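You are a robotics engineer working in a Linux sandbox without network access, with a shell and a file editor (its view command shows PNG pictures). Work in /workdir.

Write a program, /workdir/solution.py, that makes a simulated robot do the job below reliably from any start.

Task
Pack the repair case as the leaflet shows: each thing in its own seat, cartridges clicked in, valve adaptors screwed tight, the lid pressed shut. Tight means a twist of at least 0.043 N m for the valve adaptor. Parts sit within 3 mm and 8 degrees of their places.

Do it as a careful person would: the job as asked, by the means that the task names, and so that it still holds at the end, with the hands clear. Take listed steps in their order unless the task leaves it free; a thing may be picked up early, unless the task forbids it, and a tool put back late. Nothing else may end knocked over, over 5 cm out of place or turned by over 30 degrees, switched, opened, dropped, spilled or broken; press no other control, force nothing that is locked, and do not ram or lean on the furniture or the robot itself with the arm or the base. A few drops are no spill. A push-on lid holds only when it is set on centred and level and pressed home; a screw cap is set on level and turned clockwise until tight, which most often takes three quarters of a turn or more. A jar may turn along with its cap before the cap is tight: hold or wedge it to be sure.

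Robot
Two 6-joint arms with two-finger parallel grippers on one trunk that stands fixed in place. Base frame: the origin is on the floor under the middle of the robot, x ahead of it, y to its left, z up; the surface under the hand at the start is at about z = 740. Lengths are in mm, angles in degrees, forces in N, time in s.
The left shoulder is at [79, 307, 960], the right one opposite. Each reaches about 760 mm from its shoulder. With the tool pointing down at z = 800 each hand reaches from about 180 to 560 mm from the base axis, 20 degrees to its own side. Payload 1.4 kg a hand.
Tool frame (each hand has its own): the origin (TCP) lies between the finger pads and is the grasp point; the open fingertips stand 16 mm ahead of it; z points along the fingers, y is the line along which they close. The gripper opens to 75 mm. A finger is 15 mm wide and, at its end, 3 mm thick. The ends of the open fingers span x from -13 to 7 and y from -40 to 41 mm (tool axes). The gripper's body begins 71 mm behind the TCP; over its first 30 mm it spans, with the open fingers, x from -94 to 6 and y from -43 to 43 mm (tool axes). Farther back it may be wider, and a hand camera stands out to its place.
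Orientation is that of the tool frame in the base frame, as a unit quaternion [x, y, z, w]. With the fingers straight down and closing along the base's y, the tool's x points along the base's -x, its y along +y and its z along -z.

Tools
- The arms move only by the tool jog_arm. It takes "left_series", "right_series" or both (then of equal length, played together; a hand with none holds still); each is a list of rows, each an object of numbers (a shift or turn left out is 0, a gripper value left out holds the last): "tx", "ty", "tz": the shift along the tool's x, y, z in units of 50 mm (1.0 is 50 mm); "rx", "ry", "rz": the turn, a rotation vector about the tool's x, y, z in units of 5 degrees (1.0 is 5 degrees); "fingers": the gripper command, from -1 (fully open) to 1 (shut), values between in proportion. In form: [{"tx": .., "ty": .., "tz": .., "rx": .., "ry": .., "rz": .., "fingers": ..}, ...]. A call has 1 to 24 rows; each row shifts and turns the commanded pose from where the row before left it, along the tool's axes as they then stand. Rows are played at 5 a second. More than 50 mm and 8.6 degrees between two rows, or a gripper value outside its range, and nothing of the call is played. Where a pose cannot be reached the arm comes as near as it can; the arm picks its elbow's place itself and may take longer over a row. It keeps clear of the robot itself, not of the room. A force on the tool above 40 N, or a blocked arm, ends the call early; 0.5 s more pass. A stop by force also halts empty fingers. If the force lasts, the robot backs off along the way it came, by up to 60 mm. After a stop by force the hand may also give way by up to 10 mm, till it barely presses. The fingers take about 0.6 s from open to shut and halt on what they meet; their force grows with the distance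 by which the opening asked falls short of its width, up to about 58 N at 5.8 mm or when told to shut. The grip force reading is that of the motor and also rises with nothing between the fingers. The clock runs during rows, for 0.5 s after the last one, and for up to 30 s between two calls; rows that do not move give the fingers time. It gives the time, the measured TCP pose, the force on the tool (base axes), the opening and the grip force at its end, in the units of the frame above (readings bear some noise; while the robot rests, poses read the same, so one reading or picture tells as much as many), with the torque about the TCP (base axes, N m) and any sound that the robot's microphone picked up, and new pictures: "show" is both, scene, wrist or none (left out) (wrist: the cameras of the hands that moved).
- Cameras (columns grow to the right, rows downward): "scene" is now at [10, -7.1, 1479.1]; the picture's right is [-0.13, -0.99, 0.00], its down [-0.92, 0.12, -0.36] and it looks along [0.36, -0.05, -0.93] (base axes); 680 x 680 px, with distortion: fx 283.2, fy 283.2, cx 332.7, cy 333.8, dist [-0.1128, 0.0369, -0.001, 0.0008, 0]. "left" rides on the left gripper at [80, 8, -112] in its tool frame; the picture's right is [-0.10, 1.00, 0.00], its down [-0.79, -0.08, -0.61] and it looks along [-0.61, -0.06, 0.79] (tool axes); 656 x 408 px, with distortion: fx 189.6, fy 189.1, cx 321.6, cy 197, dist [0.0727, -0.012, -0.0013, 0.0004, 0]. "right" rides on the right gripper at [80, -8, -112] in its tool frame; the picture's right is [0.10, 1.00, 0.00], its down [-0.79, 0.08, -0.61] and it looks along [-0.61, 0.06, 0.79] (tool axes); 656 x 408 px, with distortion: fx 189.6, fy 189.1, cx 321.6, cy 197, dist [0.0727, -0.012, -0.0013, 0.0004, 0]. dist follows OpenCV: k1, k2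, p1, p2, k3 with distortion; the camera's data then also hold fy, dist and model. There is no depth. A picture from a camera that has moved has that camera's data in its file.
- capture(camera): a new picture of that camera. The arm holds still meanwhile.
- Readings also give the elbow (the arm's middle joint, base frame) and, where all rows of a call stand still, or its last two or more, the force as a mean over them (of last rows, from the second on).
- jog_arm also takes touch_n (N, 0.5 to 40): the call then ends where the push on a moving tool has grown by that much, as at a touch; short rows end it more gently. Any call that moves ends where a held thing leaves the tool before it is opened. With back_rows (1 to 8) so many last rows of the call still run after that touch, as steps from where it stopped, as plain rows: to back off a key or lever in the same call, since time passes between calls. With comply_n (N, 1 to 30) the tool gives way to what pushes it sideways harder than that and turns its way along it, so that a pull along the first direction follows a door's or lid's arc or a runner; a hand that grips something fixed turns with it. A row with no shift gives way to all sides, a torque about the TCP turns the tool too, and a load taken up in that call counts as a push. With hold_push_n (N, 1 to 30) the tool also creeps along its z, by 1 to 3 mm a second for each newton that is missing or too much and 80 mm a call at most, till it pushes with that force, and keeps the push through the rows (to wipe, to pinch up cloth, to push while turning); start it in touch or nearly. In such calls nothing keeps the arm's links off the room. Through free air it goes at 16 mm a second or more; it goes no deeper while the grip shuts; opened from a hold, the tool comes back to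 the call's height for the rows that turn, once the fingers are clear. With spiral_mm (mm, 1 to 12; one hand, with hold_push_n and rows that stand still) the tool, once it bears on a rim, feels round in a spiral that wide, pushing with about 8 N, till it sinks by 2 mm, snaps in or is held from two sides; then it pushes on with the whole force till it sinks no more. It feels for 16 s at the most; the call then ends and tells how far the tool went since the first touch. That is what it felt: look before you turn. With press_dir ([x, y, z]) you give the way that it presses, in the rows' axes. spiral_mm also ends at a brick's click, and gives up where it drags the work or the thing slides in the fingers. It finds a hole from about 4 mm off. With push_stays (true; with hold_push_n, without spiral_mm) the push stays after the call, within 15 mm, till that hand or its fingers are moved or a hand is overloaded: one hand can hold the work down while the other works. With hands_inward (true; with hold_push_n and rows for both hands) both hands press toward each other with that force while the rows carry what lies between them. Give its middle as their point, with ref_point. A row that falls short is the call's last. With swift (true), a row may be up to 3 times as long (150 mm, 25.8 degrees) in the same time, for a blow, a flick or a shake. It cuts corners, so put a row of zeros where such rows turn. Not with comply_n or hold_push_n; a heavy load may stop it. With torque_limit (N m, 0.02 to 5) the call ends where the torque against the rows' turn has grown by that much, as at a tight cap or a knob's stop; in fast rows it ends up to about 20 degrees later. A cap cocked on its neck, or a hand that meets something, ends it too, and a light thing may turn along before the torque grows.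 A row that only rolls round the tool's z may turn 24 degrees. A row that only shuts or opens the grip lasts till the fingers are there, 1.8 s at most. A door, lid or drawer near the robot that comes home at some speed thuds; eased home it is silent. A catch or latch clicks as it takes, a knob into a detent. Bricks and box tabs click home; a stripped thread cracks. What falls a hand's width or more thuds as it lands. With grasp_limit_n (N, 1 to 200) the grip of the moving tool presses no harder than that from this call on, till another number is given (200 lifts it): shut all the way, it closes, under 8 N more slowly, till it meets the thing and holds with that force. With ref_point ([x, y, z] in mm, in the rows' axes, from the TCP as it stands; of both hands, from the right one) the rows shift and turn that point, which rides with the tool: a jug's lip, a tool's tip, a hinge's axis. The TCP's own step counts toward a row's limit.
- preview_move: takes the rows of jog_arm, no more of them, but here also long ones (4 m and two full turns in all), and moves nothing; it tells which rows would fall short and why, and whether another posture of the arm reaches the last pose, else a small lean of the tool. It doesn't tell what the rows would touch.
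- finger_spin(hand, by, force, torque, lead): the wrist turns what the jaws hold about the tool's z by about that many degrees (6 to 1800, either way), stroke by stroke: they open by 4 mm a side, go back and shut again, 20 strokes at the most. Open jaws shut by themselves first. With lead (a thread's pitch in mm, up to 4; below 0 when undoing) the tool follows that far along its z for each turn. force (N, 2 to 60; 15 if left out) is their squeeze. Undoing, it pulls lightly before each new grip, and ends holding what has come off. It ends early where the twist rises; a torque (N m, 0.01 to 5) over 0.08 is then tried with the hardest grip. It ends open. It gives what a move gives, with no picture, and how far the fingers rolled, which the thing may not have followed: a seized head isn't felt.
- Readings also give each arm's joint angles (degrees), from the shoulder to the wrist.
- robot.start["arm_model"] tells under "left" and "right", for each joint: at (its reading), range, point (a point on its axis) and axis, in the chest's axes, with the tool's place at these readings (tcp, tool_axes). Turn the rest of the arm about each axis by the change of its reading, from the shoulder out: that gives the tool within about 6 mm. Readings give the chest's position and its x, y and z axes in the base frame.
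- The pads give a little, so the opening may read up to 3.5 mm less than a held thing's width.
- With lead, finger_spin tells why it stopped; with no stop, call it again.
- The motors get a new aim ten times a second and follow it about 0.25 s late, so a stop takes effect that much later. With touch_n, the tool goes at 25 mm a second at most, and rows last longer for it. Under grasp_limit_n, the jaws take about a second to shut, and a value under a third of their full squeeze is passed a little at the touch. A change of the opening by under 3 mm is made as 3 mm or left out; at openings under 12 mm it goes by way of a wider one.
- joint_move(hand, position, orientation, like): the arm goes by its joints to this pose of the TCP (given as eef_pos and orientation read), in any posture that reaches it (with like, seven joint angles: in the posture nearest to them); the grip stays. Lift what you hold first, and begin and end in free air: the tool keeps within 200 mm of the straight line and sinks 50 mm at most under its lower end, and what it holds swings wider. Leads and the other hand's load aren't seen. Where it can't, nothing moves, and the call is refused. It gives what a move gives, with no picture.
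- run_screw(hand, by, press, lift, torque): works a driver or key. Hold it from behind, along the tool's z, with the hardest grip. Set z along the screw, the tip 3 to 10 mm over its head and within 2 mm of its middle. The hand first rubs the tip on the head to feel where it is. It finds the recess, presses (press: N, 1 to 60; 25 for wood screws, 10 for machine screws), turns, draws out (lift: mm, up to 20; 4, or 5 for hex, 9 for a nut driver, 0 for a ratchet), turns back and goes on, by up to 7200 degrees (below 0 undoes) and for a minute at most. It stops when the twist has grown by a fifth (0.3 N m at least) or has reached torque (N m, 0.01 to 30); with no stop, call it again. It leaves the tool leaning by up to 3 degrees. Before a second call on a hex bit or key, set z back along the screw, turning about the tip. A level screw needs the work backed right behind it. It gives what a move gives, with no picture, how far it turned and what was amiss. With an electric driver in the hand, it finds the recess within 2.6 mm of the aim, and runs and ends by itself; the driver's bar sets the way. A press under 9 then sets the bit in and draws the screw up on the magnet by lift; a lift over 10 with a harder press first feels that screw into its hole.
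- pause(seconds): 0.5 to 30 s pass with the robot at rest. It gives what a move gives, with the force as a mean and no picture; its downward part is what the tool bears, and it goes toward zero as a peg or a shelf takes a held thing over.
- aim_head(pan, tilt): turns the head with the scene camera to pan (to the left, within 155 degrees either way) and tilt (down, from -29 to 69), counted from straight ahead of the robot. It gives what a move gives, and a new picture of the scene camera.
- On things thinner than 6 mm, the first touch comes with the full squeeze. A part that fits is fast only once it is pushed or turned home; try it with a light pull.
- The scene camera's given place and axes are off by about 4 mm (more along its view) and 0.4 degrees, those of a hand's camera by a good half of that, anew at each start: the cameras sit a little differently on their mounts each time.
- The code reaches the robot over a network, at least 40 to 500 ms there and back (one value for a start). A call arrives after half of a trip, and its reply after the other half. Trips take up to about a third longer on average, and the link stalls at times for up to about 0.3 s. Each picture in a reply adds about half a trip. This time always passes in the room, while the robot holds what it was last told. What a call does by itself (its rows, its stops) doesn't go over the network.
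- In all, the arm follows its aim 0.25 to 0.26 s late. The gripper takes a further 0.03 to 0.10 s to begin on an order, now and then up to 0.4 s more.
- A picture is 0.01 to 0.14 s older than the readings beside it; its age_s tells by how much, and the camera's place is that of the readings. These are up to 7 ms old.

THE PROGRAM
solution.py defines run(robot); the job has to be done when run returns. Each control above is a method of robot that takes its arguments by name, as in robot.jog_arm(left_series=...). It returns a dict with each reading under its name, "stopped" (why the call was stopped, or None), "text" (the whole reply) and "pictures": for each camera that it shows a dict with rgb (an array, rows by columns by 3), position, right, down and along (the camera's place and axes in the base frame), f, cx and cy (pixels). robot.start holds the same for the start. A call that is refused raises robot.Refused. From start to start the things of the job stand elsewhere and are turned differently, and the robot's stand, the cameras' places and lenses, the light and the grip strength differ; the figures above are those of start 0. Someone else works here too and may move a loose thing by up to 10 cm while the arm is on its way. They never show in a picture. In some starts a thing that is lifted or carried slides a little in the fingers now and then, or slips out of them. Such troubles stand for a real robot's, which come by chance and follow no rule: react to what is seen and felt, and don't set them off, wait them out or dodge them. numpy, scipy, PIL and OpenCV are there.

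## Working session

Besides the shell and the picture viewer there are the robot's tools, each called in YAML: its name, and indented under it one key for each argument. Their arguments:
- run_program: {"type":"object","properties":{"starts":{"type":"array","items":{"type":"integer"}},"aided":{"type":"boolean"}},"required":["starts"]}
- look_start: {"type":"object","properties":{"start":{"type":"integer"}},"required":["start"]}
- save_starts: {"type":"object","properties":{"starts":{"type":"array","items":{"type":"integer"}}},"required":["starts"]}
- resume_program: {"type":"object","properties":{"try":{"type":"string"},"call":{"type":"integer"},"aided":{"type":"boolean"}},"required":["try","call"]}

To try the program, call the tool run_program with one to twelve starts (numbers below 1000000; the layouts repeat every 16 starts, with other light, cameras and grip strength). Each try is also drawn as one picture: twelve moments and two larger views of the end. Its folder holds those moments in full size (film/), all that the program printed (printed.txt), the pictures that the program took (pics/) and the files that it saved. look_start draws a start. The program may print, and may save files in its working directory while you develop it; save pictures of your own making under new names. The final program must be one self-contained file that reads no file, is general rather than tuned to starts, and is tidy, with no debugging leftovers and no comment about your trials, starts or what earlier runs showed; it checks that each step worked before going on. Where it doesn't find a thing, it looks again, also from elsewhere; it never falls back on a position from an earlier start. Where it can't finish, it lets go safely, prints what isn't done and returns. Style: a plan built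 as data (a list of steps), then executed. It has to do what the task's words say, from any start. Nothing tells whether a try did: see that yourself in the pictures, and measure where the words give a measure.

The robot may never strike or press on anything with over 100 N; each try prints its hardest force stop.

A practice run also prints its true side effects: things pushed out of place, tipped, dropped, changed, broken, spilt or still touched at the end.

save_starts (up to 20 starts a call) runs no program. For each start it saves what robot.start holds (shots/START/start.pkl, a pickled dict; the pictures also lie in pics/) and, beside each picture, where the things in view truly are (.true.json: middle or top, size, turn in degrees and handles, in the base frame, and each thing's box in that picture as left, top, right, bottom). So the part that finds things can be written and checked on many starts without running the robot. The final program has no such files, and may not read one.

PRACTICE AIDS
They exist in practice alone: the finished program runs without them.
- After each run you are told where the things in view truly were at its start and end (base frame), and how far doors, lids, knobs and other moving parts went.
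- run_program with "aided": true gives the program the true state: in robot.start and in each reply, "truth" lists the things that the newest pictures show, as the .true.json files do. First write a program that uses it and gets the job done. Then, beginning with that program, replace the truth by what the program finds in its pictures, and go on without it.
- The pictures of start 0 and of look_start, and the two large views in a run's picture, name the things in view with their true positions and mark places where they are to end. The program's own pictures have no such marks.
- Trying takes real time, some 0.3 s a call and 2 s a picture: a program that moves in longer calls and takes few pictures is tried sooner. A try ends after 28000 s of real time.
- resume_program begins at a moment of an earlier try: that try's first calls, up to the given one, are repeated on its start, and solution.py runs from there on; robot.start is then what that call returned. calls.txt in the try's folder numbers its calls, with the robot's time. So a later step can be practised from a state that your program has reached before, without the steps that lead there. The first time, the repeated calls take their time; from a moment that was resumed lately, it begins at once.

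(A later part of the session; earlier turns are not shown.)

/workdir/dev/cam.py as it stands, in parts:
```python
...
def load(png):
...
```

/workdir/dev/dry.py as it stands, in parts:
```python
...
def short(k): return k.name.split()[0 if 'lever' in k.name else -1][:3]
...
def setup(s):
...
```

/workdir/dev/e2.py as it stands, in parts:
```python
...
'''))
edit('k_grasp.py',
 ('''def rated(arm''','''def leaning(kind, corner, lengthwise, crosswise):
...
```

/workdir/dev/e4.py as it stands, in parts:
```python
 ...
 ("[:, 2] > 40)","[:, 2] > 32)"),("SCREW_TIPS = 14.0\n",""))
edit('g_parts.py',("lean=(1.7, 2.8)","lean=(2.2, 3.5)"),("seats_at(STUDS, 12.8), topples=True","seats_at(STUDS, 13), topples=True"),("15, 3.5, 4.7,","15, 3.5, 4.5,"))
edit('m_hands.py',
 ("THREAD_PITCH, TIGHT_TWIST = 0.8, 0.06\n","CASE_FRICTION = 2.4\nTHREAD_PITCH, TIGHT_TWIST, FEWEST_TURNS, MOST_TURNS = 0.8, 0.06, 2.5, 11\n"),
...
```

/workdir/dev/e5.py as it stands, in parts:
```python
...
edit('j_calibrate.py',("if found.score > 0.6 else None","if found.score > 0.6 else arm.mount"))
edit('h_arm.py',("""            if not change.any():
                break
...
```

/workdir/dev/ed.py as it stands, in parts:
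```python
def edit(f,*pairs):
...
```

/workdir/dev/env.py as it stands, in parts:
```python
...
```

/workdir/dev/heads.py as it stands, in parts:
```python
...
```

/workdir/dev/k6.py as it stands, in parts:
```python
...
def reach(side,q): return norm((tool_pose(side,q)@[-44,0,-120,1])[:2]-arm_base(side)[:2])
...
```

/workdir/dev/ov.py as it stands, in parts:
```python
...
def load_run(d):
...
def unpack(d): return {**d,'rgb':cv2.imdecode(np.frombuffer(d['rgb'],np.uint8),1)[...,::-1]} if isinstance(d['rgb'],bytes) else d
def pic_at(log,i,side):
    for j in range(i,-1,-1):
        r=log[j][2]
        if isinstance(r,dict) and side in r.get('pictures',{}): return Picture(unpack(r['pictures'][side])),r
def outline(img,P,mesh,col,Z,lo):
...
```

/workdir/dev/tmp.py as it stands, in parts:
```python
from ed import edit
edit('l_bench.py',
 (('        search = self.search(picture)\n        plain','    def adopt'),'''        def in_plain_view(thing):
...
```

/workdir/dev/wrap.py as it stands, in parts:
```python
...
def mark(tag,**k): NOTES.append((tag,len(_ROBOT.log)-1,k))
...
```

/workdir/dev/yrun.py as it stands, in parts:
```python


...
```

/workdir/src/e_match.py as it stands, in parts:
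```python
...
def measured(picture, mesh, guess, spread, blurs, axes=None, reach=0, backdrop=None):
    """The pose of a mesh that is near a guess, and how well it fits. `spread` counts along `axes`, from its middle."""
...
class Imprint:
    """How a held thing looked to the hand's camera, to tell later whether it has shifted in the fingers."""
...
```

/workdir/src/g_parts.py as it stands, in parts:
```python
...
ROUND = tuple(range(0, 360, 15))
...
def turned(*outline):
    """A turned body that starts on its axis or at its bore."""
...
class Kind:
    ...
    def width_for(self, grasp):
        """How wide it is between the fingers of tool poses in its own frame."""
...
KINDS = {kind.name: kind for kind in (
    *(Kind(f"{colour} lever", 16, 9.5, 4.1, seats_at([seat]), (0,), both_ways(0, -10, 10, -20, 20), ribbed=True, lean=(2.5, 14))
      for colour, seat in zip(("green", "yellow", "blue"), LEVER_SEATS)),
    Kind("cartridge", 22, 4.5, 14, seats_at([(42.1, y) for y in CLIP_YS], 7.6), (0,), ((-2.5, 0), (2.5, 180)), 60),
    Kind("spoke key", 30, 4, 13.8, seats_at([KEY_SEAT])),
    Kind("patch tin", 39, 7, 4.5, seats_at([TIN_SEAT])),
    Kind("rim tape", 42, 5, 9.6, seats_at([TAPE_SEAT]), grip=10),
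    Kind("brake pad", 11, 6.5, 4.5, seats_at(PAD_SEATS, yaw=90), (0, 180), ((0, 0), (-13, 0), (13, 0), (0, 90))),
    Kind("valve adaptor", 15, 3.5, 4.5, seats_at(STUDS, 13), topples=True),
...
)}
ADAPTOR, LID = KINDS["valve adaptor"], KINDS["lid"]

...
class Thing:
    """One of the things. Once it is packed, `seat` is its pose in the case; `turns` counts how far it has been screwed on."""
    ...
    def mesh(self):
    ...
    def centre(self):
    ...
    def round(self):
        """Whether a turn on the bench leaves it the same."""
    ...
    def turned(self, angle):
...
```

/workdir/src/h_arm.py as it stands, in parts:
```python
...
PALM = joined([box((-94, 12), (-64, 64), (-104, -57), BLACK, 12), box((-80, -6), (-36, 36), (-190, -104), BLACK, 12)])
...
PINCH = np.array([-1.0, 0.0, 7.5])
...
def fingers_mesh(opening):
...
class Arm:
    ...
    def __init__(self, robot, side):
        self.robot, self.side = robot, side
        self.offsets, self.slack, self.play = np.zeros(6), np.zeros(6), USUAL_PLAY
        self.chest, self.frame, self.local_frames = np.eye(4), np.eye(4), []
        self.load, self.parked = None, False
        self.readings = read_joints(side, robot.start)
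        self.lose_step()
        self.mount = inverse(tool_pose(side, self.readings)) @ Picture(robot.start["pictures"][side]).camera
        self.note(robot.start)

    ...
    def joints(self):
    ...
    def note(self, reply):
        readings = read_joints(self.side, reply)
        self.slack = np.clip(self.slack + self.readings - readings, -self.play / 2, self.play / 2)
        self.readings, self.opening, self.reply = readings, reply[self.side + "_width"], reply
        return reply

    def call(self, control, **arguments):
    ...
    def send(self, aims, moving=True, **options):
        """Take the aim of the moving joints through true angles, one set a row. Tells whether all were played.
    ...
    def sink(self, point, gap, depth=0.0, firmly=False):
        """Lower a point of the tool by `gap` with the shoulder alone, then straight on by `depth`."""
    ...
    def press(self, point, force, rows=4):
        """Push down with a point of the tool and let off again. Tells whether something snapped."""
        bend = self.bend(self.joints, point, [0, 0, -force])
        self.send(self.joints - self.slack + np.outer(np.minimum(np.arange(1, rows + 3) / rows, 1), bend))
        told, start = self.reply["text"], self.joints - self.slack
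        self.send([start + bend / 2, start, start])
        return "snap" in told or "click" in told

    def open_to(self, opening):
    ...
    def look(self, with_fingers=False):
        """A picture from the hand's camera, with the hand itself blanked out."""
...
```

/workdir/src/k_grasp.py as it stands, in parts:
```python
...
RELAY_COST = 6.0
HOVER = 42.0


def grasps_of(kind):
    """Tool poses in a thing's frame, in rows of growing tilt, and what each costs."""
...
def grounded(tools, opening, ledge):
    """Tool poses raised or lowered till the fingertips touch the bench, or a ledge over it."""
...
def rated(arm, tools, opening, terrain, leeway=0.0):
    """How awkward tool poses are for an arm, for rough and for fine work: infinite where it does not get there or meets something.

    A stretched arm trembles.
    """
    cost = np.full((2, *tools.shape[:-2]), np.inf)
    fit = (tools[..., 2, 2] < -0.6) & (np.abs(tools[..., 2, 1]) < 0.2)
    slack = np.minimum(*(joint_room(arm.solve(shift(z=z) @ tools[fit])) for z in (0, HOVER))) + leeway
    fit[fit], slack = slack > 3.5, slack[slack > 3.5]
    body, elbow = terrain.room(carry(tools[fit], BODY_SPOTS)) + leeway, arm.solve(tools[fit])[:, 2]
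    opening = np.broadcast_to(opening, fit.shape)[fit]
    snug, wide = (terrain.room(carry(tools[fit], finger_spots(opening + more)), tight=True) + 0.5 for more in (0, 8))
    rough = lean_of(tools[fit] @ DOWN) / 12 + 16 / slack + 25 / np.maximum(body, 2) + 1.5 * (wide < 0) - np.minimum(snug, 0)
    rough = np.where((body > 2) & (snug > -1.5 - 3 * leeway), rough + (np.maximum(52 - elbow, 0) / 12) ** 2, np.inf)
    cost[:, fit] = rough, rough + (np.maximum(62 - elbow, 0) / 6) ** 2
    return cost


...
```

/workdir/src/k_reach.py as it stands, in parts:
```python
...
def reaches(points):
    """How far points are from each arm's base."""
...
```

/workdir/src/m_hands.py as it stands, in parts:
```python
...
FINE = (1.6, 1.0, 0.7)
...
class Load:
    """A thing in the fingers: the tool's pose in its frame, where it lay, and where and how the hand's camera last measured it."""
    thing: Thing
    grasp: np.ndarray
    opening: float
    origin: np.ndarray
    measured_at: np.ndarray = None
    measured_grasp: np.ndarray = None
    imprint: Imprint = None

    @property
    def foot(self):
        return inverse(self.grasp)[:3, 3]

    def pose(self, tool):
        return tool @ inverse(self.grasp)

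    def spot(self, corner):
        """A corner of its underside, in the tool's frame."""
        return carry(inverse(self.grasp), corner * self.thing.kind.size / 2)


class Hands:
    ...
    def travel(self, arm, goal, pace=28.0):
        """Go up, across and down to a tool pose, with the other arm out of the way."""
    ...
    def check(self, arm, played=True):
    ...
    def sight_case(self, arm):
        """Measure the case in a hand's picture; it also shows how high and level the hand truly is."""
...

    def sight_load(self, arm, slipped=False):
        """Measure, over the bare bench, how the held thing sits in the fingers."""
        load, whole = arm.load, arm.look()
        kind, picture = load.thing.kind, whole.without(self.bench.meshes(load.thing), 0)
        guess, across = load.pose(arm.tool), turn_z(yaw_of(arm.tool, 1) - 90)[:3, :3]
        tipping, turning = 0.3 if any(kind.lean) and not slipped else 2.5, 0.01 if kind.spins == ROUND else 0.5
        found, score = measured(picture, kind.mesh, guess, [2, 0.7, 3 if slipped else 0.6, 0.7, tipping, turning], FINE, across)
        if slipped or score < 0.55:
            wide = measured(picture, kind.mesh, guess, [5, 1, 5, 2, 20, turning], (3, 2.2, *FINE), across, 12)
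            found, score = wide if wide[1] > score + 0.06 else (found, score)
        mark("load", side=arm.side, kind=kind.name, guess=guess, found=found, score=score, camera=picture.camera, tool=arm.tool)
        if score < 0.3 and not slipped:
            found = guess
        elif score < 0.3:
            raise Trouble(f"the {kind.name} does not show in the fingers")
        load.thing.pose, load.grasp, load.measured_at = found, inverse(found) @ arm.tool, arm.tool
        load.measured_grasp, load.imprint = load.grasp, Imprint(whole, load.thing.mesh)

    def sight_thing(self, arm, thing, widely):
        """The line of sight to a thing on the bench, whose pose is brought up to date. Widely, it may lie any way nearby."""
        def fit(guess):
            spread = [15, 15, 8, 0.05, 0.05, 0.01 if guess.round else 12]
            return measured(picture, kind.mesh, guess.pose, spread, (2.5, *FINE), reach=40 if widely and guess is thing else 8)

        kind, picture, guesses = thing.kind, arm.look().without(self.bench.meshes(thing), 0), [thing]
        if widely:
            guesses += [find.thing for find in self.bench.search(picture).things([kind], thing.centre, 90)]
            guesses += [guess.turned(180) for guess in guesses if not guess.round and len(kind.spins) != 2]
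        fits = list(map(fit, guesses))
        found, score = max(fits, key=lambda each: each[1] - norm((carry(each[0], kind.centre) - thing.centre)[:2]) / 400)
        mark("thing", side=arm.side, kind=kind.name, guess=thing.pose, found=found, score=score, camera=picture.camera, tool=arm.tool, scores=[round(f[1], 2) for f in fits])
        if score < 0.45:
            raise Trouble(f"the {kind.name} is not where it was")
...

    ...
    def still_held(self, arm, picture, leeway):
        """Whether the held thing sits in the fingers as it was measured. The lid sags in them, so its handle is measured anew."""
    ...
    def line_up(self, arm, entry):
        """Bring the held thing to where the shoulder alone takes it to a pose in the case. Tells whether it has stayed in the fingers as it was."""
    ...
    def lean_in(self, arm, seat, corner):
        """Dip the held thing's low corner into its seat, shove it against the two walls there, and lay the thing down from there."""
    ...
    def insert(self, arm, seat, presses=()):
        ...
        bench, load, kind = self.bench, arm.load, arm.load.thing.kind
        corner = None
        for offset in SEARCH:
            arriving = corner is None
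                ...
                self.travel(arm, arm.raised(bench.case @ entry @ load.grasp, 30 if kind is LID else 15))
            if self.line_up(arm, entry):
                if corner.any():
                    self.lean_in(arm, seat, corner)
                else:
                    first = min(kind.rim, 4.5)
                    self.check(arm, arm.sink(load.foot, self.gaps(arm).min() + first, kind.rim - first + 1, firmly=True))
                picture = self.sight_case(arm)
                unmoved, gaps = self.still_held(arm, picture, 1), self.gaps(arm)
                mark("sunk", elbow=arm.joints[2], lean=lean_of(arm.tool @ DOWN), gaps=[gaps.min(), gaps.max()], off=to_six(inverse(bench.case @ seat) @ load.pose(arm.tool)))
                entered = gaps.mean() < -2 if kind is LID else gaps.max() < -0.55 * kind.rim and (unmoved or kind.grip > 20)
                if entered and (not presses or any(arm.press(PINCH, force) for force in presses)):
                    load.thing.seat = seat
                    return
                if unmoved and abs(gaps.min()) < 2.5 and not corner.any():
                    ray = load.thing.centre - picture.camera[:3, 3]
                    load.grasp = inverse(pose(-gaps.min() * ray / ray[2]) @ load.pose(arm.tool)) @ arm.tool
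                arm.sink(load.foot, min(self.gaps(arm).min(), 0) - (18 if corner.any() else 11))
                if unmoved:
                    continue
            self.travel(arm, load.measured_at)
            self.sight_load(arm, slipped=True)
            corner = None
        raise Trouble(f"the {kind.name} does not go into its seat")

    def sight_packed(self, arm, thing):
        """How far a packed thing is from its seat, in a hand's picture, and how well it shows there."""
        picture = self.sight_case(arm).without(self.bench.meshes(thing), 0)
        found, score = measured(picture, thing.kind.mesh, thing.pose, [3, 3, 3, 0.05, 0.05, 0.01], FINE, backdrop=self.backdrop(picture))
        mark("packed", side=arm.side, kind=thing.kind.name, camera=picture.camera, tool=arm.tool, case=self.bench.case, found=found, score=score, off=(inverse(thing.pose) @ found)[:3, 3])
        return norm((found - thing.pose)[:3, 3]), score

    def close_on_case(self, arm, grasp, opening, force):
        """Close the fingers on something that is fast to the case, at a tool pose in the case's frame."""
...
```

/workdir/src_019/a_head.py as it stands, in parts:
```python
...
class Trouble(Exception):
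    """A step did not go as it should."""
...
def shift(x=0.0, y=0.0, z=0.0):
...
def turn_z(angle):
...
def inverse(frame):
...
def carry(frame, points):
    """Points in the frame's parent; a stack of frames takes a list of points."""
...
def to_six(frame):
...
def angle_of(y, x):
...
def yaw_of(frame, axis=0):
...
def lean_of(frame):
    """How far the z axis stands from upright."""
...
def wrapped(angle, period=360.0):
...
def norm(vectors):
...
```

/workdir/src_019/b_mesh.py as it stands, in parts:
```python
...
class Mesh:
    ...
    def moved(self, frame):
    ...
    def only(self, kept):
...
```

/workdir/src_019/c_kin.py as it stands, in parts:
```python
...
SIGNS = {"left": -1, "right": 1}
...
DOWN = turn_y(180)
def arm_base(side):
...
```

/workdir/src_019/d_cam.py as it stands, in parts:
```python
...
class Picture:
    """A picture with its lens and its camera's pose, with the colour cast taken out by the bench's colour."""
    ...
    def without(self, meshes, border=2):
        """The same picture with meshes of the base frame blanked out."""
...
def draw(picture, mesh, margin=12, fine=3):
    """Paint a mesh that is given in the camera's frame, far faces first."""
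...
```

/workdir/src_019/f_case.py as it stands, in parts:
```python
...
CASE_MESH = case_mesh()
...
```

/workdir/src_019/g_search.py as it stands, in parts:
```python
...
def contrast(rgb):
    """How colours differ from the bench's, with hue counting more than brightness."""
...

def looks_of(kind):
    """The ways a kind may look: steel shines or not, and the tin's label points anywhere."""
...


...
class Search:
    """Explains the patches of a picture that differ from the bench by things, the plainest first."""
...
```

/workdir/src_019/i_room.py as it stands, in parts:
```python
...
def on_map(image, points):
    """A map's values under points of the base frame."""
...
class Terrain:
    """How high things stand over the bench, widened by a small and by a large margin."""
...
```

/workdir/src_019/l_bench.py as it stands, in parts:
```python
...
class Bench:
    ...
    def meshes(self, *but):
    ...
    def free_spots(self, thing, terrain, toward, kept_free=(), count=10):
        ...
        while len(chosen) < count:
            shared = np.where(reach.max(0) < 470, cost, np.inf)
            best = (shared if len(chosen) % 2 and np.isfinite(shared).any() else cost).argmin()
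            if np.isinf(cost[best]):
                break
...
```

```bash
cd /workdir/dev; cat > slip.py <<'EOF'
from ov import *
W={'cartridge':'cartridge','lever':'lever','pad':'pad','cell':'cell','chalk':'chalk','pot':'pot','head':'head','tin':'tin','key':'key','tape':'tape','adaptor':'adaptor','lid':'lid'}
for run in sys.argv[1:]:
    log,notes=load_run('../runs/'+run); sunk={i for t,i,k in notes if t=='sunk'}; out=[]; prev=None
    for t,i,k in notes:
        if t=='shut': prev=None
        if t=='held':
            word=k['kind'].split()[-1]; T=log[i][2].get('truth') or []
            c=[x for x in T if x['name']=='repair case']; p=[x for x in T if word in x['name']]
            if not c or not p: continue
            C=shift(*c[0]['centre'][:2],740)@turn_z(c[0]['yaw'])
            mine=carry(inverse(k['case'])@k['found'],KINDS[k['kind']].middle)
            q=min(p,key=lambda x:norm(carry(inverse(C),x['centre'])-mine)); e=carry(inverse(C),q['centre'])-mine; dt=q['tilt']-lean_of(k['found'])
            L=k['likeness']
            if norm(e)<25 and (prev is None and (norm(e)>3 or abs(dt)>3.5) or prev is not None and (norm(e-prev[0])>3 or abs(dt-prev[1])>3.5)): out.append(f"{word}{i}{'*'*(prev is None)}{'s'*(i in sunk)} {e} {dt:.0f}deg @{L.argmax()-7}")
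            prev=e,dt
    print(run,' | '.join(out)[:900])
EOF
python3 slip.py 020_start3 020_start6 020_start8 020_start12 021_start5 021_start11 021_start13 021_start1; python3 - <<'EOF'
from ov import *
log,notes=load_run('../runs/021_start11')
for i in range(1186,1191): print(i,log[i][0],[l for l in log[i][2]['text'].split('\n') if 'reach' in l or 'meet' in l])
EOF
```

```text
020_start3 lever169 [-1.4 -0.6  0.3] 0deg @0 | lever201 [-1.7 -2.   0.9] 0deg @0 | lever226 [-2.1  0.9  0.6] 0deg @0
020_start6 lever251 [2.  1.  0.6] 0deg @0 | lever263 [-1.2 -2.   1.5] 0deg @0 | lever279 [ 1.3 -1.6  1.8] 0deg @0 | lever291 [-0.1  1.9  0.6] 1deg @0 | lever432s [ 0.5 -0.   1.4] 3deg @-1
020_start8 lever202 [-2.1 -2.7  1.1] -1deg @0 | lever224 [ 0.7 -2.3  0.9] -0deg @0 | lever238 [-2.7 -0.   2.1] -0deg @0
020_start12 lever155 [ -0.1  12.6 -18.5] 58deg @-2
021_start5 lever310* [-1.2 -1.1  2.7] 1deg @0 | tape468* [-2.6  0.1  5.5] 0deg @0 | tape473s [-1.6 -0.9  5.5] 10deg @1
021_start11 tape345* [ 0.3 -1.9  4.8] -0deg @0 | pad443* [ 3.4 -0.8 -0.6] 19deg @0 | pad459 [-0.6 -0.5  0.1] 18deg @0 | pad468 [ 5.2 -0.5 -1.4] 18deg @0 | pad483 [-2.7 -0.   0.8] 19deg @0 | chalk984* [ 1.7 -0.3 -2.5] 8deg @0 | chalk1094* [ 6.7  2.  -4.3] 12deg @0 | chalk1104 [-1.5 -1.5 -0.5] 10deg @1 | chalk1110 [ 9.6  3.8 -2.3] 23deg @0 | chalk1120 [-0.9 -2.1 -1.1] 20deg @0 | chalk1137 [-6.9 -5.6 -0.9] 2deg @0 | chalk1148 [-10.9  -6.6   1. ] 1deg @0
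021_start13 cartridge178 [ 1.   1.  13.8] -1deg @1 | cartridge180 [-0.1 -0.  24.8] 2deg @1 | tape731s [ 0.6 -0.8  4.7] -1deg @2 | tape736 [-0.1 -1.3 -0.5] -1deg @0 | tape743s [-0.1 -0.   0.4] 1deg @0 | pad767* [-4.  -0.8 -0.8] 16deg @0 | pad792 [ 2.8 -0.4  1.1] 18deg @1 | pad819 [-9.8 -0.9 -1.8] 20deg @1 | cell1467* [1.  1.  2.9] -0deg @0 | cell1672* [-1.1  2.   3.5] -0deg @0
021_start1 lever187 [0.2 0.3 1.6] 0deg @0 | cartridge304* [-12.1   0.6   1.2] -0deg @0 | cartridge503* [-11.5  -0.5   1.5] -0deg @0 | cartridge674* [-13.3  -1.8   0.8] 1deg @0 | cartridge900 [-0.7  0.5 11.2] 5deg @0 | cartridge906 [-0.5  0.6 17.9] 9deg @7
1186 jog_arm []
1187 jog_arm []
1188 jog_arm []
1189 jog_arm []
1190 jog_arm ["right hand out of reach, approached as far as the arm can: row 7 (row 7: the arm would meet the robot's body; short by 15.0 mm and 1.0 degrees)"]
```

```bash
cd /workdir/dev; cat > dir.py <<'EOF'
from ov import *
import glob
S=[]
for run in sorted(glob.glob('../runs/019*')+glob.glob('../runs/02[01]*')):
    log,notes=load_run(run)
    for t,i,k in notes:
        if t=='thing' and ('cartridge' in k['kind'] or 'lever' in k['kind']) and k['score']>.45:
            word=k['kind'].split()[-1]; K=KINDS[k['kind']]; c=carry(k['found'],K.centre)
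            T=[x for x in log[i][2].get('truth') or [] if word in x['name'] and norm(np.subtract(x['centre'],c)[:2])<30 and x['centre'][2]<753 and x['tilt']<5]
            if not T: continue
            d=log[i][2]['pictures'][k['side']]
            S.append((run[8:],i,k['kind'],d,k['camera'],k['found'],T[0]['yaw'],k['tool'],log[i][2][k['side']+'_width'],len(k.get('scores',[0]))))
pickle.dump(S,open('dir.pkl','wb')); print(len(S),sum('cart' in s[2] for s in S))
for s in S:
    if abs(wrapped(yaw_of(s[5])-s[6]))>20: print(s[:3],round(wrapped(yaw_of(s[5])-s[6])),end='; ')
EOF
python3 dir.py
```

```text
155 30
('019_start2', 171, 'yellow lever') -178; ('021_start1', 289, 'cartridge') 179; ('021_start1', 291, 'cartridge') 179; ('021_start1', 295, 'cartridge') 179; ('021_start1', 490, 'cartridge') 180; ('021_start1', 492, 'cartridge') 180; ('021_start1', 496, 'cartridge') 180; ('021_start1', 658, 'cartridge') -179; ('021_start1', 660, 'cartridge') -179; ('021_start1', 664, 'cartridge') -180; 
```

```bash
cd /workdir/dev; cat > dir2.py <<'EOF'
from ov import *
S=pickle.load(open('dir.pkl','rb')); res={}
def outline_fit(strange,P,mesh):
    d=draw(P,mesh.moved(inverse(P.camera)),14)
    m=np.zeros(P.hidden.shape,np.float32); m[d.window]=d.cover; return m
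for run,i,kind,d,cam,found,yaw,tool,w,n in S:
    if 'lever' in kind and (n==1): continue
    P=Picture(unpack(d)); P.camera=cam; P=P.without([m.moved(tool) for m in (PALM,fingers_mesh(w))],1); K=KINDS[kind]
    t=Thing(K,found)
    if abs(wrapped(yaw_of(found)-yaw))>90: t=t.turned(180)
    fits=[measured(P,K.mesh,g.pose,[15,15,8,.05,.05,12],(2.5,*FINE),reach=8) for g in (t,t.turned(180))]
    se=Search(P,[]); gains=[max(se.fit(Thing(K,p),l,1).gain for l in looks_of(K)) for p,_ in fits]
    hue=np.minimum(norm(se.contrast[...,1:])/1.5,1); al=np.minimum(norm(se.contrast)/2.,1)
    A,B=(outline_fit(None,P,K.mesh.moved(p)) for p,_ in fits); D=(A-B)*~P.hidden
    r=[fits[0][1]-fits[1][1],gains[0]/gains[1]-1,(D*(hue-.5)).sum()/np.abs(D).sum(),(D*(al-.5)).sum()/np.abs(D).sum()]
    res.setdefault(kind.split()[-1],[]).append(r)
    if min(r)<0.01 : print(run[1:],i,kind[:4],n,np.round(np.multiply(r,100)),end='; ')
for k,v in res.items(): print('\n',k,len(v),np.percentile(np.array(v)*100,[0,10,50],axis=0))
EOF
python3 dir2.py
```

```text
19_start0 59 yell 4 [ 14.   2. -29. -29.]; 19_start2 171 yell 4 [ 1.  0. 35. 35.]; 19_start2 193 yell 4 [ 11.   2. -30. -30.]; 19_start2 348 yell 4 [ 10.   2. -27. -27.]; 19_start4 201 yell 4 [  8.   1. -22. -22.]; 19_start4 320 yell 4 [ 12.   2. -27. -29.]; 19_start4 477 yell 4 [ 14.   2. -24. -26.]; 19_start4 607 yell 4 [ 14.   2. -23. -23.]; 19_start4 1906 blue 4 [ 24.   4. -17. -24.]; 19_start5 207 yell 4 [ 13.   2. -19. -20.]; 19_start5 226 yell 4 [ 13.   2. -29. -29.]; 19_start5 506 yell 4 [ 14.   2. -30. -30.]; 20_start12 96 gree 4 [ 25.   2. -11. -18.]; 20_start12 209 yell 4 [ 15.   1. -30. -29.]; 20_start12 544 yell 4 [ 14.   1. -32. -32.]; 20_start12 665 blue 4 [ 21.   3. -25. -26.]; 20_start3 83 cart 1 [ 1.  4. 28. 19.]; 20_start3 434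 blue 4 [ 19.   4.  -6. -15.]; 20_start6 221 gree 4 [ 25.   3. -15. -20.]; 20_start6 369 yell 4 [  5.   6. -21. -22.]; 20_start6 385 yell 4 [ 12.   2. -30. -31.]; 20_start6 479 blue 4 [ 25.   4. -17. -22.]; 20_start8 281 yell 4 [ 13.   2. -29. -29.]; 21_start1 106 gree 4 [ 27.   3. -13. -14.]; 21_start1 289 cart 4 [-5. -3. 16. 15.]; 21_start1 291 cart 4 [-1. -0. 20. 18.]; 21_start1 295 cart 1 [ 1. -0. 17. 20.]; 21_start1 463 cart 1 [11.  7.  6. -3.]; 21_start1 490 cart 4 [-4. -2. 19. 18.]; 21_start1 492 cart 4 [-2.  1. 21. 19.]; 21_start1 496 cart 1 [-0. -1. 19. 21.]; 21_start1 853 cart 4 [-1.  3. 31. 28.]; 21_start1 857 cart 1 [-2.  4. 33. 29.]; 21_start11 124 yell 4 [ 15.   1. -32. -30.]; 21_start11 158 blue 4 [ 24.   2. -22. -24.]; 21_start11 177 blue 4 [ 23.   3. -22. -23.]; 21_start13 57 gree 4 [ 26.   2.  -9. -21.]; 21_start13 88 yell 4 [ 14.   3. -23. -26.]; 21_start13 115 blue 4 [ 26.   4. -13. -21.]; 21_start5 199 gree 4 [ 17.   3.  -6. -11.]; 21_start5 241 yell 4 [ 15.   2. -18. -18.]; 21_start5 263 yell 4 [ 12.   2. -29. -29.]; 21_start5 295 blue 4 [ 23.   3. -22. -25.]; 21_start5 327 cart 1 [ 6.  4.  3. -3.]; 
 lever 60 [[  1.4   0.5 -32.4 -31.6]
 [ 11.7   1.6 -29.4 -29.2]
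 [ 19.4   2.8  -7.5 -14.6]]

 cartridge 30 [[-4.6 -3.   3.5 -3. ]
 [-1.5 -0.5 10.7  6.7]
 [ 4.1  4.2 18.6 16.8]]
```

```bash
cd /workdir/dev; cat > dir3.py <<'EOF'
from ov import *
S=pickle.load(open('dir.pkl','rb')); R=[]
for run,i,kind,d,cam,found,yaw,tool,w,n in S:
    if 'lever' in kind: continue
    P=Picture(unpack(d)); P.camera=cam; P=P.without([m.moved(tool) for m in (PALM,fingers_mesh(w))],1); K=KINDS[kind]
    t=Thing(K,found)
    if abs(wrapped(yaw_of(found)-yaw))>90: t=t.turned(180)
    fits=[measured(P,K.mesh,g.pose,[15,15,8,.05,.05,12],(2.5,*FINE),reach=8) for g in (t,t.turned(180))]
    teal=np.clip((P.rgb[...,1]-P.rgb[...,0])/(P.rgb[...,1]+10)/0.23,0,1)
    def fill(p,m):
        dr=draw(P,m.moved(inverse(P.camera)@p)); c=dr.cover*~P.hidden[dr.window]; return 1-(c*teal[dr.window]).sum()/(c.sum()+1e-6)
    neck=K.mesh.only(K.mesh.quads[...,0].min(1)>33)
    R.append([fits[0][1]-fits[1][1],fill(fits[0][0],K.mesh)-fill(fits[1][0],K.mesh),fill(fits[0][0],neck),fill(fits[1][0],neck)])
print((np.array(R).T*100).round().astype(int))
EOF
python3 dir3.py
```

```text
[[ 13  17  17   1   7   3   1  -5  -1   1   7  11  -4  -2   0   2   2   1  -1  -2   7  14   5  12   7   8   1   6   8  13]
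 [  3   5   5   1   3   8   9   1   3   3   5   5   2   3   3   4   4   3   9  10   4   4   5   4   3   3   2  -2   4   4]
 [ 86  87  88  83  85  84  88  85  82  93  81  78  87  81  91  84  88  78  80  86  82  73  91  93  58  60  72  41  78  79]
 [ 27  51  54  10 100   8   8   1   2   5   1   7   3   3   4   0   0   2   1   3   8  23  12   5   0   4  10  55  25  52]]
```

```bash
cd /workdir/dev; cat > gs.py <<'EOF'
from ov import *
R={}
for run in sys.argv[1:]:
    log,notes=load_run('../runs/'+run); held={i:k for t,i,k in notes if t=='held'}
    for t,i,k in notes:
        if t=='sunk' and i in held:
            h=held[i]; word=h['kind'].split()[-1]; K=KINDS[h['kind']]; c=carry(h['found'],K.middle)
            T=[x for x in log[i][2].get('truth') or [] if word in x['name'] and norm(np.subtract(x['centre'],c)[:2])<14]
            if T and k['lean']<45:
                x=T[0]; R.setdefault(word,[]).append((round(k['gaps'][1],1),round(x['centre'][2]-740-K.seats[0][2,3]-K.middle[2]),x['tilt']))
for w,v in R.items(): print(w,' '.join(f'{g}:{z}'+f'/{t}'*(t>2) for g,z,t in sorted(v))[:1100])
print([k for k in log[165][2] if 'left' not in k and 'right' not in k])
EOF
python3 gs.py 020_start3 020_start6 020_start8 020_start12 021_start5 021_start11 021_start1 021_start13
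```

```text
lever -5.3:0 -5.3:1 -5.3:1 -5.1:1 -5.0:1 -5.0:1 -5.0:1 -4.8:1 -4.8:1 -4.7:1 -4.6:0 -4.6:0 -4.6:0 -4.6:1 -4.6:1 -4.5:1 -4.5:1 -4.4:1 -4.4:1 -4.4:1 -4.3:1 -4.3:1 -4.1:1 -4.0:0 -3.9:0 -3.9:1 -3.9:1 -3.9:1 -3.9:1 -3.8:1 -3.8:1 -3.8:1 -3.8:1 -3.8:1 -3.8:1 -3.7:1 -3.7:1 -3.6:1 -3.6:1 -3.5:1 -3.5:1 -3.5:1 -3.5:1 -3.5:1 -3.5:2 -3.4:1 -3.3:0 -3.3:1 -3.1:3 -3.0:3 -2.9:3/3 -2.3:3 -2.2:3/3 -2.0:3 -1.9:3/3 -1.7:3/3 -1.4:5 -1.3:5 -1.1:4 -1.0:4 -0.9:4 -0.8:4 -0.8:4 -0.6:5 -0.5:5 -0.5:5 -0.3:5 -0.2:5 -0.2:6 -0.1:5 0.0:5 0.0:5 0.0:5 0.0:6 0.2:5 0.2:6 0.3:6 0.5:5 0.5:6 0.9:6
cartridge -15.6:0 -15.5:0 -15.5:0 -15.5:0 -15.2:0 -14.9:0 -14.9:0 -14.8:0 -14.8:0 -14.8:0 -14.8:0 -14.7:0 -14.6:0 -14.5:0 -14.4:0 -14.4:0 -14.4:0 -14.3:0 -14.2:0 -14.2:0 -14.2:0 -14.1:0 -14.0:0 -13.8:0 -13.6:0 -13.5:0 -13.2:1 -12.7:0
key -14.7:0 -14.6:0 -13.3:0
tin -6.2:0 -5.1:0 -2.6:4
tape -13.9:0 -12.6:0 -10.6:4/11 -10.0:0
pad -4.1:0 -3.7:0 -3.1:0 -3.1:0 -3.0:2/18 -2.8:0 -1.9:4 -1.8:2/21 -1.8:4 -1.8:4 -1.5:4/3 -1.5:6 -1.4:4 -1.4:4 -1.3:4/3 -0.6:4/18 -0.4:4 0.4:4/20 0.6:4/20 1.5:4 1.9:6 1.9:6/19 2.3:6 2.7:6/24 2.8:6/20 2.9:6/21 3.5:6/23
cell -11.4:0 -10.7:0 -10.5:0/3 -10.1:0 -9.0:0 -2.8:10/4 -2.4:10 -2.2:10/3 -2.2:10/3 -2.2:10/4 -2.1:10/3 -2.1:10/3
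head -9.4:0 -8.1:0/3
chalk -12.1:0 -9.7:1/8 1.3:11/6 1.6:8/4 2.3:10/6 2.6:8/12 3.1:10/4 3.4:10/5 3.4:10/5 3.5:10/5 3.6:10/5 3.7:10/5 3.8:10/6
pot -8.7:0 -7.9:0
adaptor -4.7:2
['stopped', 'text', 'time_s', 'chest position', 'chest axes', 'head pan, tilt', 'heard', 'truth', 'pictures']
```

```bash
cd /workdir/dev; python3 -c "
from ov import *
log,notes=load_run('../runs/021_start13'); print(repr(log[165][2]['heard']),repr(log[166][2].get('heard')),repr(log[195][2]['heard']))"
cat > e6.py <<'EOF'
from ed import edit
edit('h_arm.py',
("self.load, self.parked = None, False","self.load, self.parked, self.snapped = None, False, False"),
("""reply[self.side + "_width"], reply
""","""reply[self.side + "_width"], reply
        self.snapped |= any(sound in str(reply.get("heard")) for sound in ("snap", "click"))
"""),
('''and let off again. Tells whether something snapped."""''','''and let off again."""'''),
("""        told, start = self.reply["text"], self.joints - self.slack
        self.send([start + bend / 2, start, start])
        return "snap" in told or "click" in told
""","""        if self.in_step:
            start = self.joints - self.slack
            self.send([start + bend / 2, start, start])
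"""))
edit('g_parts.py',
("((0, 0), (-13, 0), (13, 0), (0, 90))),","((0, 0), (-13, 0), (13, 0), (0, 90)), lean=(5, 15)),"),
("ADAPTOR, LID = KINDS[\"valve adaptor\"], KINDS[\"lid\"]","ADAPTOR, CARTRIDGE, LID = KINDS[\"valve adaptor\"], KINDS[\"cartridge\"], KINDS[\"lid\"]\nNECK = CARTRIDGE.mesh.only(CARTRIDGE.mesh.quads[..., 0].min(1) > 33)"))
edit('g_search.py',
("""def looks_of(kind):""",'''def filled(picture, mesh):
    """The share of a mesh's drawing where the picture does not have the bench's hue."""
    drawing = draw(picture, mesh.moved(inverse(picture.camera)))
    if drawing is None:
        return 0.5
    red, green, _ = np.moveaxis(picture.rgb[drawing.window], -1, 0)
    cover = drawing.cover * ~picture.hidden[drawing.window]
    return 1 - ((cover * np.clip((green - red) / (green + 10) / 0.23, 0, 1)).sum() + 2) / (cover.sum() + 4)


def looks_of(kind):'''))
edit('k_grasp.py',
("HOVER = 42.0\n","HOVER = 42.0\nLINE_OF_SIGHT = np.array([-0.56, 0, 0.83])\n"),
("    A stretched arm trembles.\n","    A stretched arm trembles, and a camera that looks from the side does not tell how far off a thing is.\n"),
("""    cost[:, fit] = rough, rough + (np.maximum(62 - elbow, 0) / 6) ** 2""",
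"""    slant = np.degrees(np.arccos(np.minimum(-tools[fit][:, 2, :3] @ LINE_OF_SIGHT, 1)))
    cost[:, fit] = rough, rough + (np.maximum(62 - elbow, 0) / 6) ** 2 + (np.maximum(slant - 45, 0) / 6) ** 2"""))
edit('l_bench.py',
(("            shared = np.where(reach.max(0) < 470","            if np.isinf(cost[best])"),
"""            best = (cost + len(chosen) % 2 * 3 * np.maximum(reach.max(0) - 470, 0)).argmin()
"""))
edit('m_hands.py',
("    imprint: Imprint = None\n","    imprint: Imprint = None\n    score: float = 0.0\n"),
(("    def sight_load(self","    def sight_thing("),
'''    def sight_load(self, arm):
        """Measure, over the bare bench, where the held thing sits in the fingers. At first its height in them is known by touch."""
        load, whole = arm.load, arm.look()
        kind, picture = load.thing.kind, whole.without(self.bench.meshes(load.thing), 0)
        guess, across = load.pose(arm.tool), turn_z(yaw_of(arm.tool, 1) - 90)[:3, :3]
        spread = [2, 0.7, 1.5 if load.imprint else 0.12, 0.05, 0.05, 0.01 if kind.spins == ROUND else 0.5]
        found, score = measured(picture, kind.mesh, guess, spread, FINE, across)
        mark("load", side=arm.side, kind=kind.name, guess=guess, found=found, score=score, camera=picture.camera, tool=arm.tool)
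        if load.imprint and (score < load.score - 0.1 or norm((found - guess)[:3, 3]) > 4):
            raise Trouble(f"the {kind.name} has slipped in the fingers")
        load.thing.pose = found if score > 0.3 else guess
        load.grasp = load.measured_grasp = inverse(load.thing.pose) @ arm.tool
        load.measured_at, load.imprint, load.score = arm.tool, Imprint(whole, load.thing.mesh), score

'''),
("""        found, score = max(fits, key=lambda each: each[1] - norm((carry(each[0], kind.centre) - thing.centre)[:2]) / 400)
""","""        found, score = max(fits, key=merit)
"""),
("""        kind, picture, guesses = thing.kind, arm.look()""","""        def merit(each):
            place, score = each
            neck = filled(picture, NECK.moved(place)) if kind is CARTRIDGE else 0
            return score + 0.3 * neck - norm((carry(place, kind.centre) - thing.centre)[:2]) / 400

        kind, picture, guesses = thing.kind, arm.look()"""),
(("            if self.line_up(arm, entry):","    def sight_packed"),
'''            if self.line_up(arm, entry):
                arm.snapped = False
                if corner.any():
                    self.lean_in(arm, seat, corner)
                else:
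                    first = min(kind.rim, 4.5)
                    self.check(arm, arm.sink(load.foot, self.gaps(arm).min() + first, kind.rim - first + 1, firmly=True) or arm.snapped)
                picture = self.sight_case(arm)
                unmoved, gaps = self.still_held(arm, picture, 1), self.gaps(arm)
                mark("sunk", elbow=arm.joints[2], lean=lean_of(arm.tool @ DOWN), gaps=[gaps.min(), gaps.max()], off=to_six(inverse(bench.case @ seat) @ load.pose(arm.tool)))
                entered = gaps.mean() < -2 if kind is LID else gaps.max() < -0.75 * kind.rim and (unmoved or kind.grip > 20)
                for force in presses if entered else ():
                    if not arm.snapped:
                        arm.press(PINCH, force)
                if arm.snapped if presses else entered:
                    load.thing.seat = seat
                    return
                refusals += entered
                if unmoved and not entered and abs(gaps.min()) < 3.5 and not corner.any():
                    ray = load.thing.centre - picture.camera[:3, 3]
                    load.grasp = inverse(pose(-gaps.min() * ray / ray[2]) @ load.pose(arm.tool)) @ arm.tool
                arm.sink(load.foot, min(self.gaps(arm).min(), 0) - (18 if corner.any() else 11))
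                if refusals > 2:
                    break
                if unmoved and arm.in_step:
                    continue
            self.travel(arm, load.measured_at)
            self.sight_load(arm)
            corner = None
        raise Trouble(f"the {kind.name} does not go into its seat")

'''),
("        corner = None\n        for offset","        corner, refusals = None, 0\n        for offset"))
EOF
python3 e6.py; cd ..; ./build.sh dev/yrun.py; cd dev; (python3 dry.py 0 1 2 3 4 5 6 7 > /tmp/d0.txt 2>&1 &); python3 dry.py 8 9 10 11 12 13 14 15 > /tmp/d1.txt 2>&1; sleep 45; cat /tmp/d0.txt /tmp/d1.txt | cut -c1-1000
```

```text
'snap' None 'thud, thud'
2422 solution.py
0 27s n=30 gre:l30> gre:l30/51 yel:l0> yel:r8 blu:l0> blu:r0 car:r0 car:r8 key:l23> key:r0 tin:r0 tap:l30> tap:r0 pad:r0 pad:l0> pad:r0 ada:r0> ada:r45> ada:r0~15 ada:r15> ada:r30> ada:r0~15 cel:r0 cel:r30> cel:r0 hea:r0 cha:l0> cha:r0 pot:r0 PULLlid[ 622. -620.]r0/35[-100.   84.] lid:r15
1 20s n=28 hea:r0> pad:l0> DRAGr0[-69.  22.   0.] PULLgre[761. 143.]l56/34[-65. 113.] gre:l45> gre:l38/53 yel:l30/45 blu:l15> blu:r30 car:r0 car:r0 key:l38> key:r8 tin:l0> tin:r8 tap:r15 pad:l0> pad:r0 pad:r45> pad:r0 ada:r30> ada:r0~15 ada:r30> ada:l0~15 cel:l0 cel:l0 hea:r0 cha:l0/62 pot:l8/62 lid:r0
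2 26s n=29 tap:l0> hea:l0> DRAGl0[-16.  97. -12.] gre:l30> gre:l8 PULLyel[792. 212.]l60/41[-122.  -44.] PULLyel[670. 167.]l32/35[-85.  31.] yel:l8 blu:l0/59 car:r0> car:r15 car:r38> car:r8 key:l23 tin:l0 tap:l0 pad:l0 pad:l0 ada:r45> ada:r0~15 ada:r0> ada:r30> ada:r0~15 cel:l23> cel:r0 PULLcel[819. 334.]l76/34[-130.    0.] cel:l38> cel:r0 hea:l0 cha:l0 pot:l45> pot:r0 lid:r15
3 16s n=27 cel:l0> car:l0> pad:l8> tap:l0> DRAGr0[-84.  64.  12.] gre:l0> gre:l0/61 yel:l38> yel:l0 blu:l15> blu:l0 car:l0 car:r0/62 key:l0 tin:l23 tap:l0/57 pad:l0 pad:l0 ada:r30> ada:l0~15 ada:r38> ada:l0~15 cel:l0 cel:l0 hea:l0 cha:l8 pot:l0 lid:r0
4 46s n=35 cel:l0> cha:l0> hea:l0> tin:l0> key:l0> pad:l15> blu:r53> pad:l23> PULLyel[590. 301.]l0/61[-100.  -84.] PULLyel[490. 218.]r44/42[-100.  -84.] yel:r23> DRAGr0[-149.  195.    0.] gre:l8 yel:r15/46 blu:r15/59 car:r0> car:l23 car:r0> car:l23 key:l0 tin:l0/58 tap:l30> tap:l15/58 pad:l8 pad:l15 ada:r0> ada:l30> ada:l0~15 ada:r23> ada:r30> ada:l0~15 cel:l0 cel:l0 hea:l0 cha:l0 PULLpot[794. 317.]l64/41[-130.    0.] pot:l30> pot:l0 PULLlid[ 647. -410.]r0/42[-130.    0.] lid:r45/45
5 32s n=31 pot:r0> cha:l0> hea:l0> blu:l0> key:l23> ada:r45> DRAGr0[-65. 122. -12.] gre:l30> gre:l0 yel:l8> yel:l0 blu:l0 car:r8/59 car:r0/60 key:l0 tin:l0 tap:l0 pad:l0 pad:l53> pad:r0 ada:r0~15 ada:r30> ada:r0~14 cel:l23> cel:r0 cel:l23> cel:r0 hea:l0/62 cha:l0 pot:r0 lid:r30> lid:r8/59
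6 31s n=30 key:l0> tin:l0> cha:l0> pot:l0> pad:l15> DRAGl0[-31. 193.   0.] gre:l15 yel:l0 blu:l0 car:r0> car:l0 car:r0> car:l0 key:l0 tin:l0 tap:l0 pad:l0 pad:l0 ada:r30> ada:l0~15 ada:r30> ada:l0~14 cel:l30> cel:l0 cel:l38> cel:l0 hea:l0 cha:l0 pot:l0 lid:r23> lid:l15
8 15s n=26 tin:l0> tap:l0> pad:l0> key:r0> DRAGr0[-54. 133. -24.] gre:l30> gre:l0 yel:l0 blu:l0/60 car:r0 car:r0 key:r0 tin:l0 tap:l0 pad:l0 pad:l8 ada:r45> ada:r0~15 ada:r0> ada:r30> ada:r0~15 cel:l0/61 cel:l0 hea:l0 cha:l0 pot:l0 lid:r15
9 22s n=28 PULLgre[697. 140.]l40/43[-65. 113.] gre:l23> gre:r15 yel:l0> yel:r15 blu:l0> blu:r15 car:r0 car:r0 key:r0 tin:r0 tap:r23 pad:r8 pad:l38> pad:r0 ada:r38> ada:r0~15 ada:r0> ada:r30> ada:r0~15 cel:r0 cel:l0> cel:r0 hea:r15 cha:r23> cha:r0 pot:r0 lid:r23> lid:r0
10 21s n=25 hea:r0> ada:r30> DRAGl0[ -9.  -0. -12.] gre:l0> gre:l0 yel:l0 blu:l0/60 car:r0 car:r8> car:r0 key:l0 tin:l0 PULLtap[204. 382.]l0/146[122. -44.] tap:l0 pad:l0 PULLpad[185. 284.]l44/134[100.  84.] pad:l0/61 ada:r0~15 ada:r23> ada:r0~15 cel:l0> cel:r0 cel:l30> cel:r0 hea:r0 cha:l0/58 pot:l0 lid:r0
11 20s n=27 tin:l0> DRAGr0[-2. 49.  0.] gre:r8 yel:l8/61 blu:l8> blu:l15/59 car:r0 car:r15 key:r0 tin:l0 tap:l0 pad:r0 pad:l15 ada:r0> ada:r30> ada:r0~15 ada:r0> ada:r30> ada:r0~15 cel:r0 cel:l0> cel:r0 hea:l0> hea:r0 cha:l23> cha:r0 pot:r0 lid:r15
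12 19s n=26 DRAGr0[-90.  13.   0.] gre:l0 yel:l0 blu:l0> blu:l0/59 car:r0 car:r0 key:l15 tin:r30> tin:r0 tap:l23 pad:r0 pad:l0/60 ada:r0~15 ada:r45> ada:r0~15 cel:l0> cel:r0 cel:l8> cel:l37> cel:r0 hea:r0 cha:r38> cha:r0 pot:l8/52 lid:r30> lid:r0
13 19s n=24 gre:l0/60 yel:l8/60 blu:l15/59 car:r0 car:r0 key:l0 tin:l8 tap:r0 pad:l15/56 pad:l38> pad:r0 ada:r30> ada:r0~15 ada:l38> ada:r0~15 cel:l0> cel:r0 cel:l0> cel:r0 hea:r0 cha:l23> cha:r0 pot:r0 lid:r0
14 23s n=30 cel:l0> tap:r0> car:r0> ada:r0> DRAGr0[-127.  -13.   12.] gre:l30> gre:l38/40 PULLyel[687. 209.]l32/33[-122.  -44.] yel:l0> yel:l38/51 blu:l38/58 car:r0 car:r0 key:l0> key:r0 tin:r15 tap:r0 pad:l0> pad:r8 pad:l15> pad:r8 ada:r30> ada:r0~15 ada:r23> ada:r0~15 cel:l0 cel:l0 hea:l0/58 cha:l0/58 pot:l8/58 lid:r45> lid:r0
15 26s n=30 cha:l0> hea:r0> ada:r30> DRAGr0[-79. -27.  24.] gre:l38> gre:r15 yel:l23> yel:r23 blu:l23> blu:r23 car:r0 !!click in cartridge 2: the cartridge is out of reach!! key:r0 tin:l0> tin:r0 tap:l0> tap:r0 pad:l0> pad:r0 pad:r38> pad:r0 ada:l0~15 ada:r30> ada:r0~15 cel:l0 cel:l38> cel:l0 hea:r0 cha:l0 pot:l0 lid:r45> lid:r0
```

```bash
cd /workdir/dev; cat /tmp/d0.txt | tail -1 | cut -c1-900; cat > far.py <<'EOF'
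from dry import *
for s in range(16):
    P,H,B=setup(s); bare=Terrain(B.fixtures,[CASE_MESH.moved(B.case)]); o=[]
    for t in B.things:
        g,gc=grasps_of(t.kind); sp=turn_z(np.reshape(t.kind.spins,(-1,1,1)))
        c=[rated(a,grounded(t.pose@sp@g,t.kind.width,t.kind.ledge),t.kind.width_for(g)+12,bare)[0].min() for a in P.arms]
        if min(c)>11:
            e=cv2.distanceTransform(B.firm.astype('u1'),cv2.DIST_L2,3)
            o.append(f"{short(t.kind)}{'L'*int(t.lying)}{t.centre[:2]} r{reaches(t.centre).min():.0f} yaw{wrapped(yaw_of(t.pose,2*int(t.lying))-angle_of(*(t.centre-arm_base(list(SIGNS)[reaches(t.centre).argmin()]))[1::-1]),180):.0f} c{min(c):.0f} edge{on_map(e,t.centre):.0f}")
    print(s,' | '.join(o))
EOF
python3 far.py
```

```text
7 20s n=17 gre:l0 yel:l0 blu:l0 lid:r0> PULLcar[ 209. -265.]r0/148[122. -44.] car:r0/54 !!click in cartridge 2: the cartridge is out of reach!! key:l0 tin:l0 tap:l0 pad:l0 pad:l30 ada:r45> ada:r0~15 !!screw on valve adaptor 2: the valve adaptor does not show!! cel:r0 cel:l0 hea:l0 PULLcha[175.   9.]r40/104[100. -84.] !!stand in chalk: the chalk is out of reach!! PULLpot[177. 391.]l40/133[ 85. -31.] pot:l0 lid:r8
0 lid[ 622. -620.] r646 yaw-52 cinf edge261
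1 gre[761. 143.] r718 yaw51 cinf edge130
2 yel[792. 212.] r737 yaw55 cinf edge62 | cel[819. 334.] r760 yaw-3 cinf edge145
3 
4 lid[ 647. -410.] r597 yaw-79 cinf edge210 | pot[794. 317.] r734 yaw-1 cinf edge204
5 pad[739. 227.] r683 yaw-81 c13 edge92
6 
7 car[ 190. -481.] r223 yaw58 cinf edge0 | car[ 209. -265.] r153 yaw-82 cinf edge0 | pot[177. 391.] r148 yaw58 cinf edge0 | cel[178. 480.] r215 yaw76 cinf edge0 | cha[175.   9.] r313 yaw-74 cinf edge0
8 
9 gre[697. 140.] r657 yaw74 cinf edge195
10 pad[185. 284.] r126 yaw-90 cinf edge0 | tap[204. 382.] r166 yaw55 cinf edge0
11 
12 
13 
14 yel[687. 209.] r634 yaw-82 cinf edge89
15 
```

```bash
cd /workdir/dev; python3 - <<'EOF'
from ov import *
import glob,re
for run in sorted(glob.glob('../runs/01[4-9]*')+glob.glob('../runs/02[01]*')):
    if not os.path.exists(run+'/log.pkl'): continue
    log=pickle.load(open(run+'/log.pkl','rb')); n=0
    for i,(c,k,r) in enumerate(log):
        t=r['text'] if isinstance(r,dict) else r
        m=[l for l in t.split('\n') if 'would meet' in l or 'out of reach' in l]
        if m and n<4 and isinstance(r,dict):
            n+=1; s='left' if 'left' in m[0][:8] else 'right'; q=Rotation.from_quat(r[s+'_orientation']).as_matrix()
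            print(run[8:],i,re.findall(r'\(row.*',m[0])[0][:75] if '(row' in m[0] else m[0][:90],r[s+'_eef_pos'],np.delete(r[s+'_joint angles'],2).round())
EOF
```

```text
019_start0 1240 (row 23: the arm is stretched; short by 15.0 mm and 0.0 degrees) [606.3, -593.5, 850.6] [-19.  80.  14.  56. 136.  49.]
019_start2 1234 (row 1: the arm can't take that pose from this posture; short by 0.0 mm and [414.0, -108.7, 770.8] [22. 47. 88. 45. 86. 51.]
019_start4 2275 (row 8: joint 4 at its end (1 is at the shoulder); short by 9.0 mm and 1.0  [579.5, -335.8, 882.5] [-11.  67.  24.  88.  54. -96.]
019_start5 1167 (row 4: joint 4 at its end (1 is at the shoulder); short by 5.0 mm and 0.0  [516.9, -86.9, 823.6] [20. 75. 20. 83. 88. 48.]
021_start11 1190 (row 7: the arm would meet the robot's body; short by 15.0 mm and 1.0 degre [262.5, 54.6, 808.8] [ 65.  40.  89.  50.  88. -71.]
```

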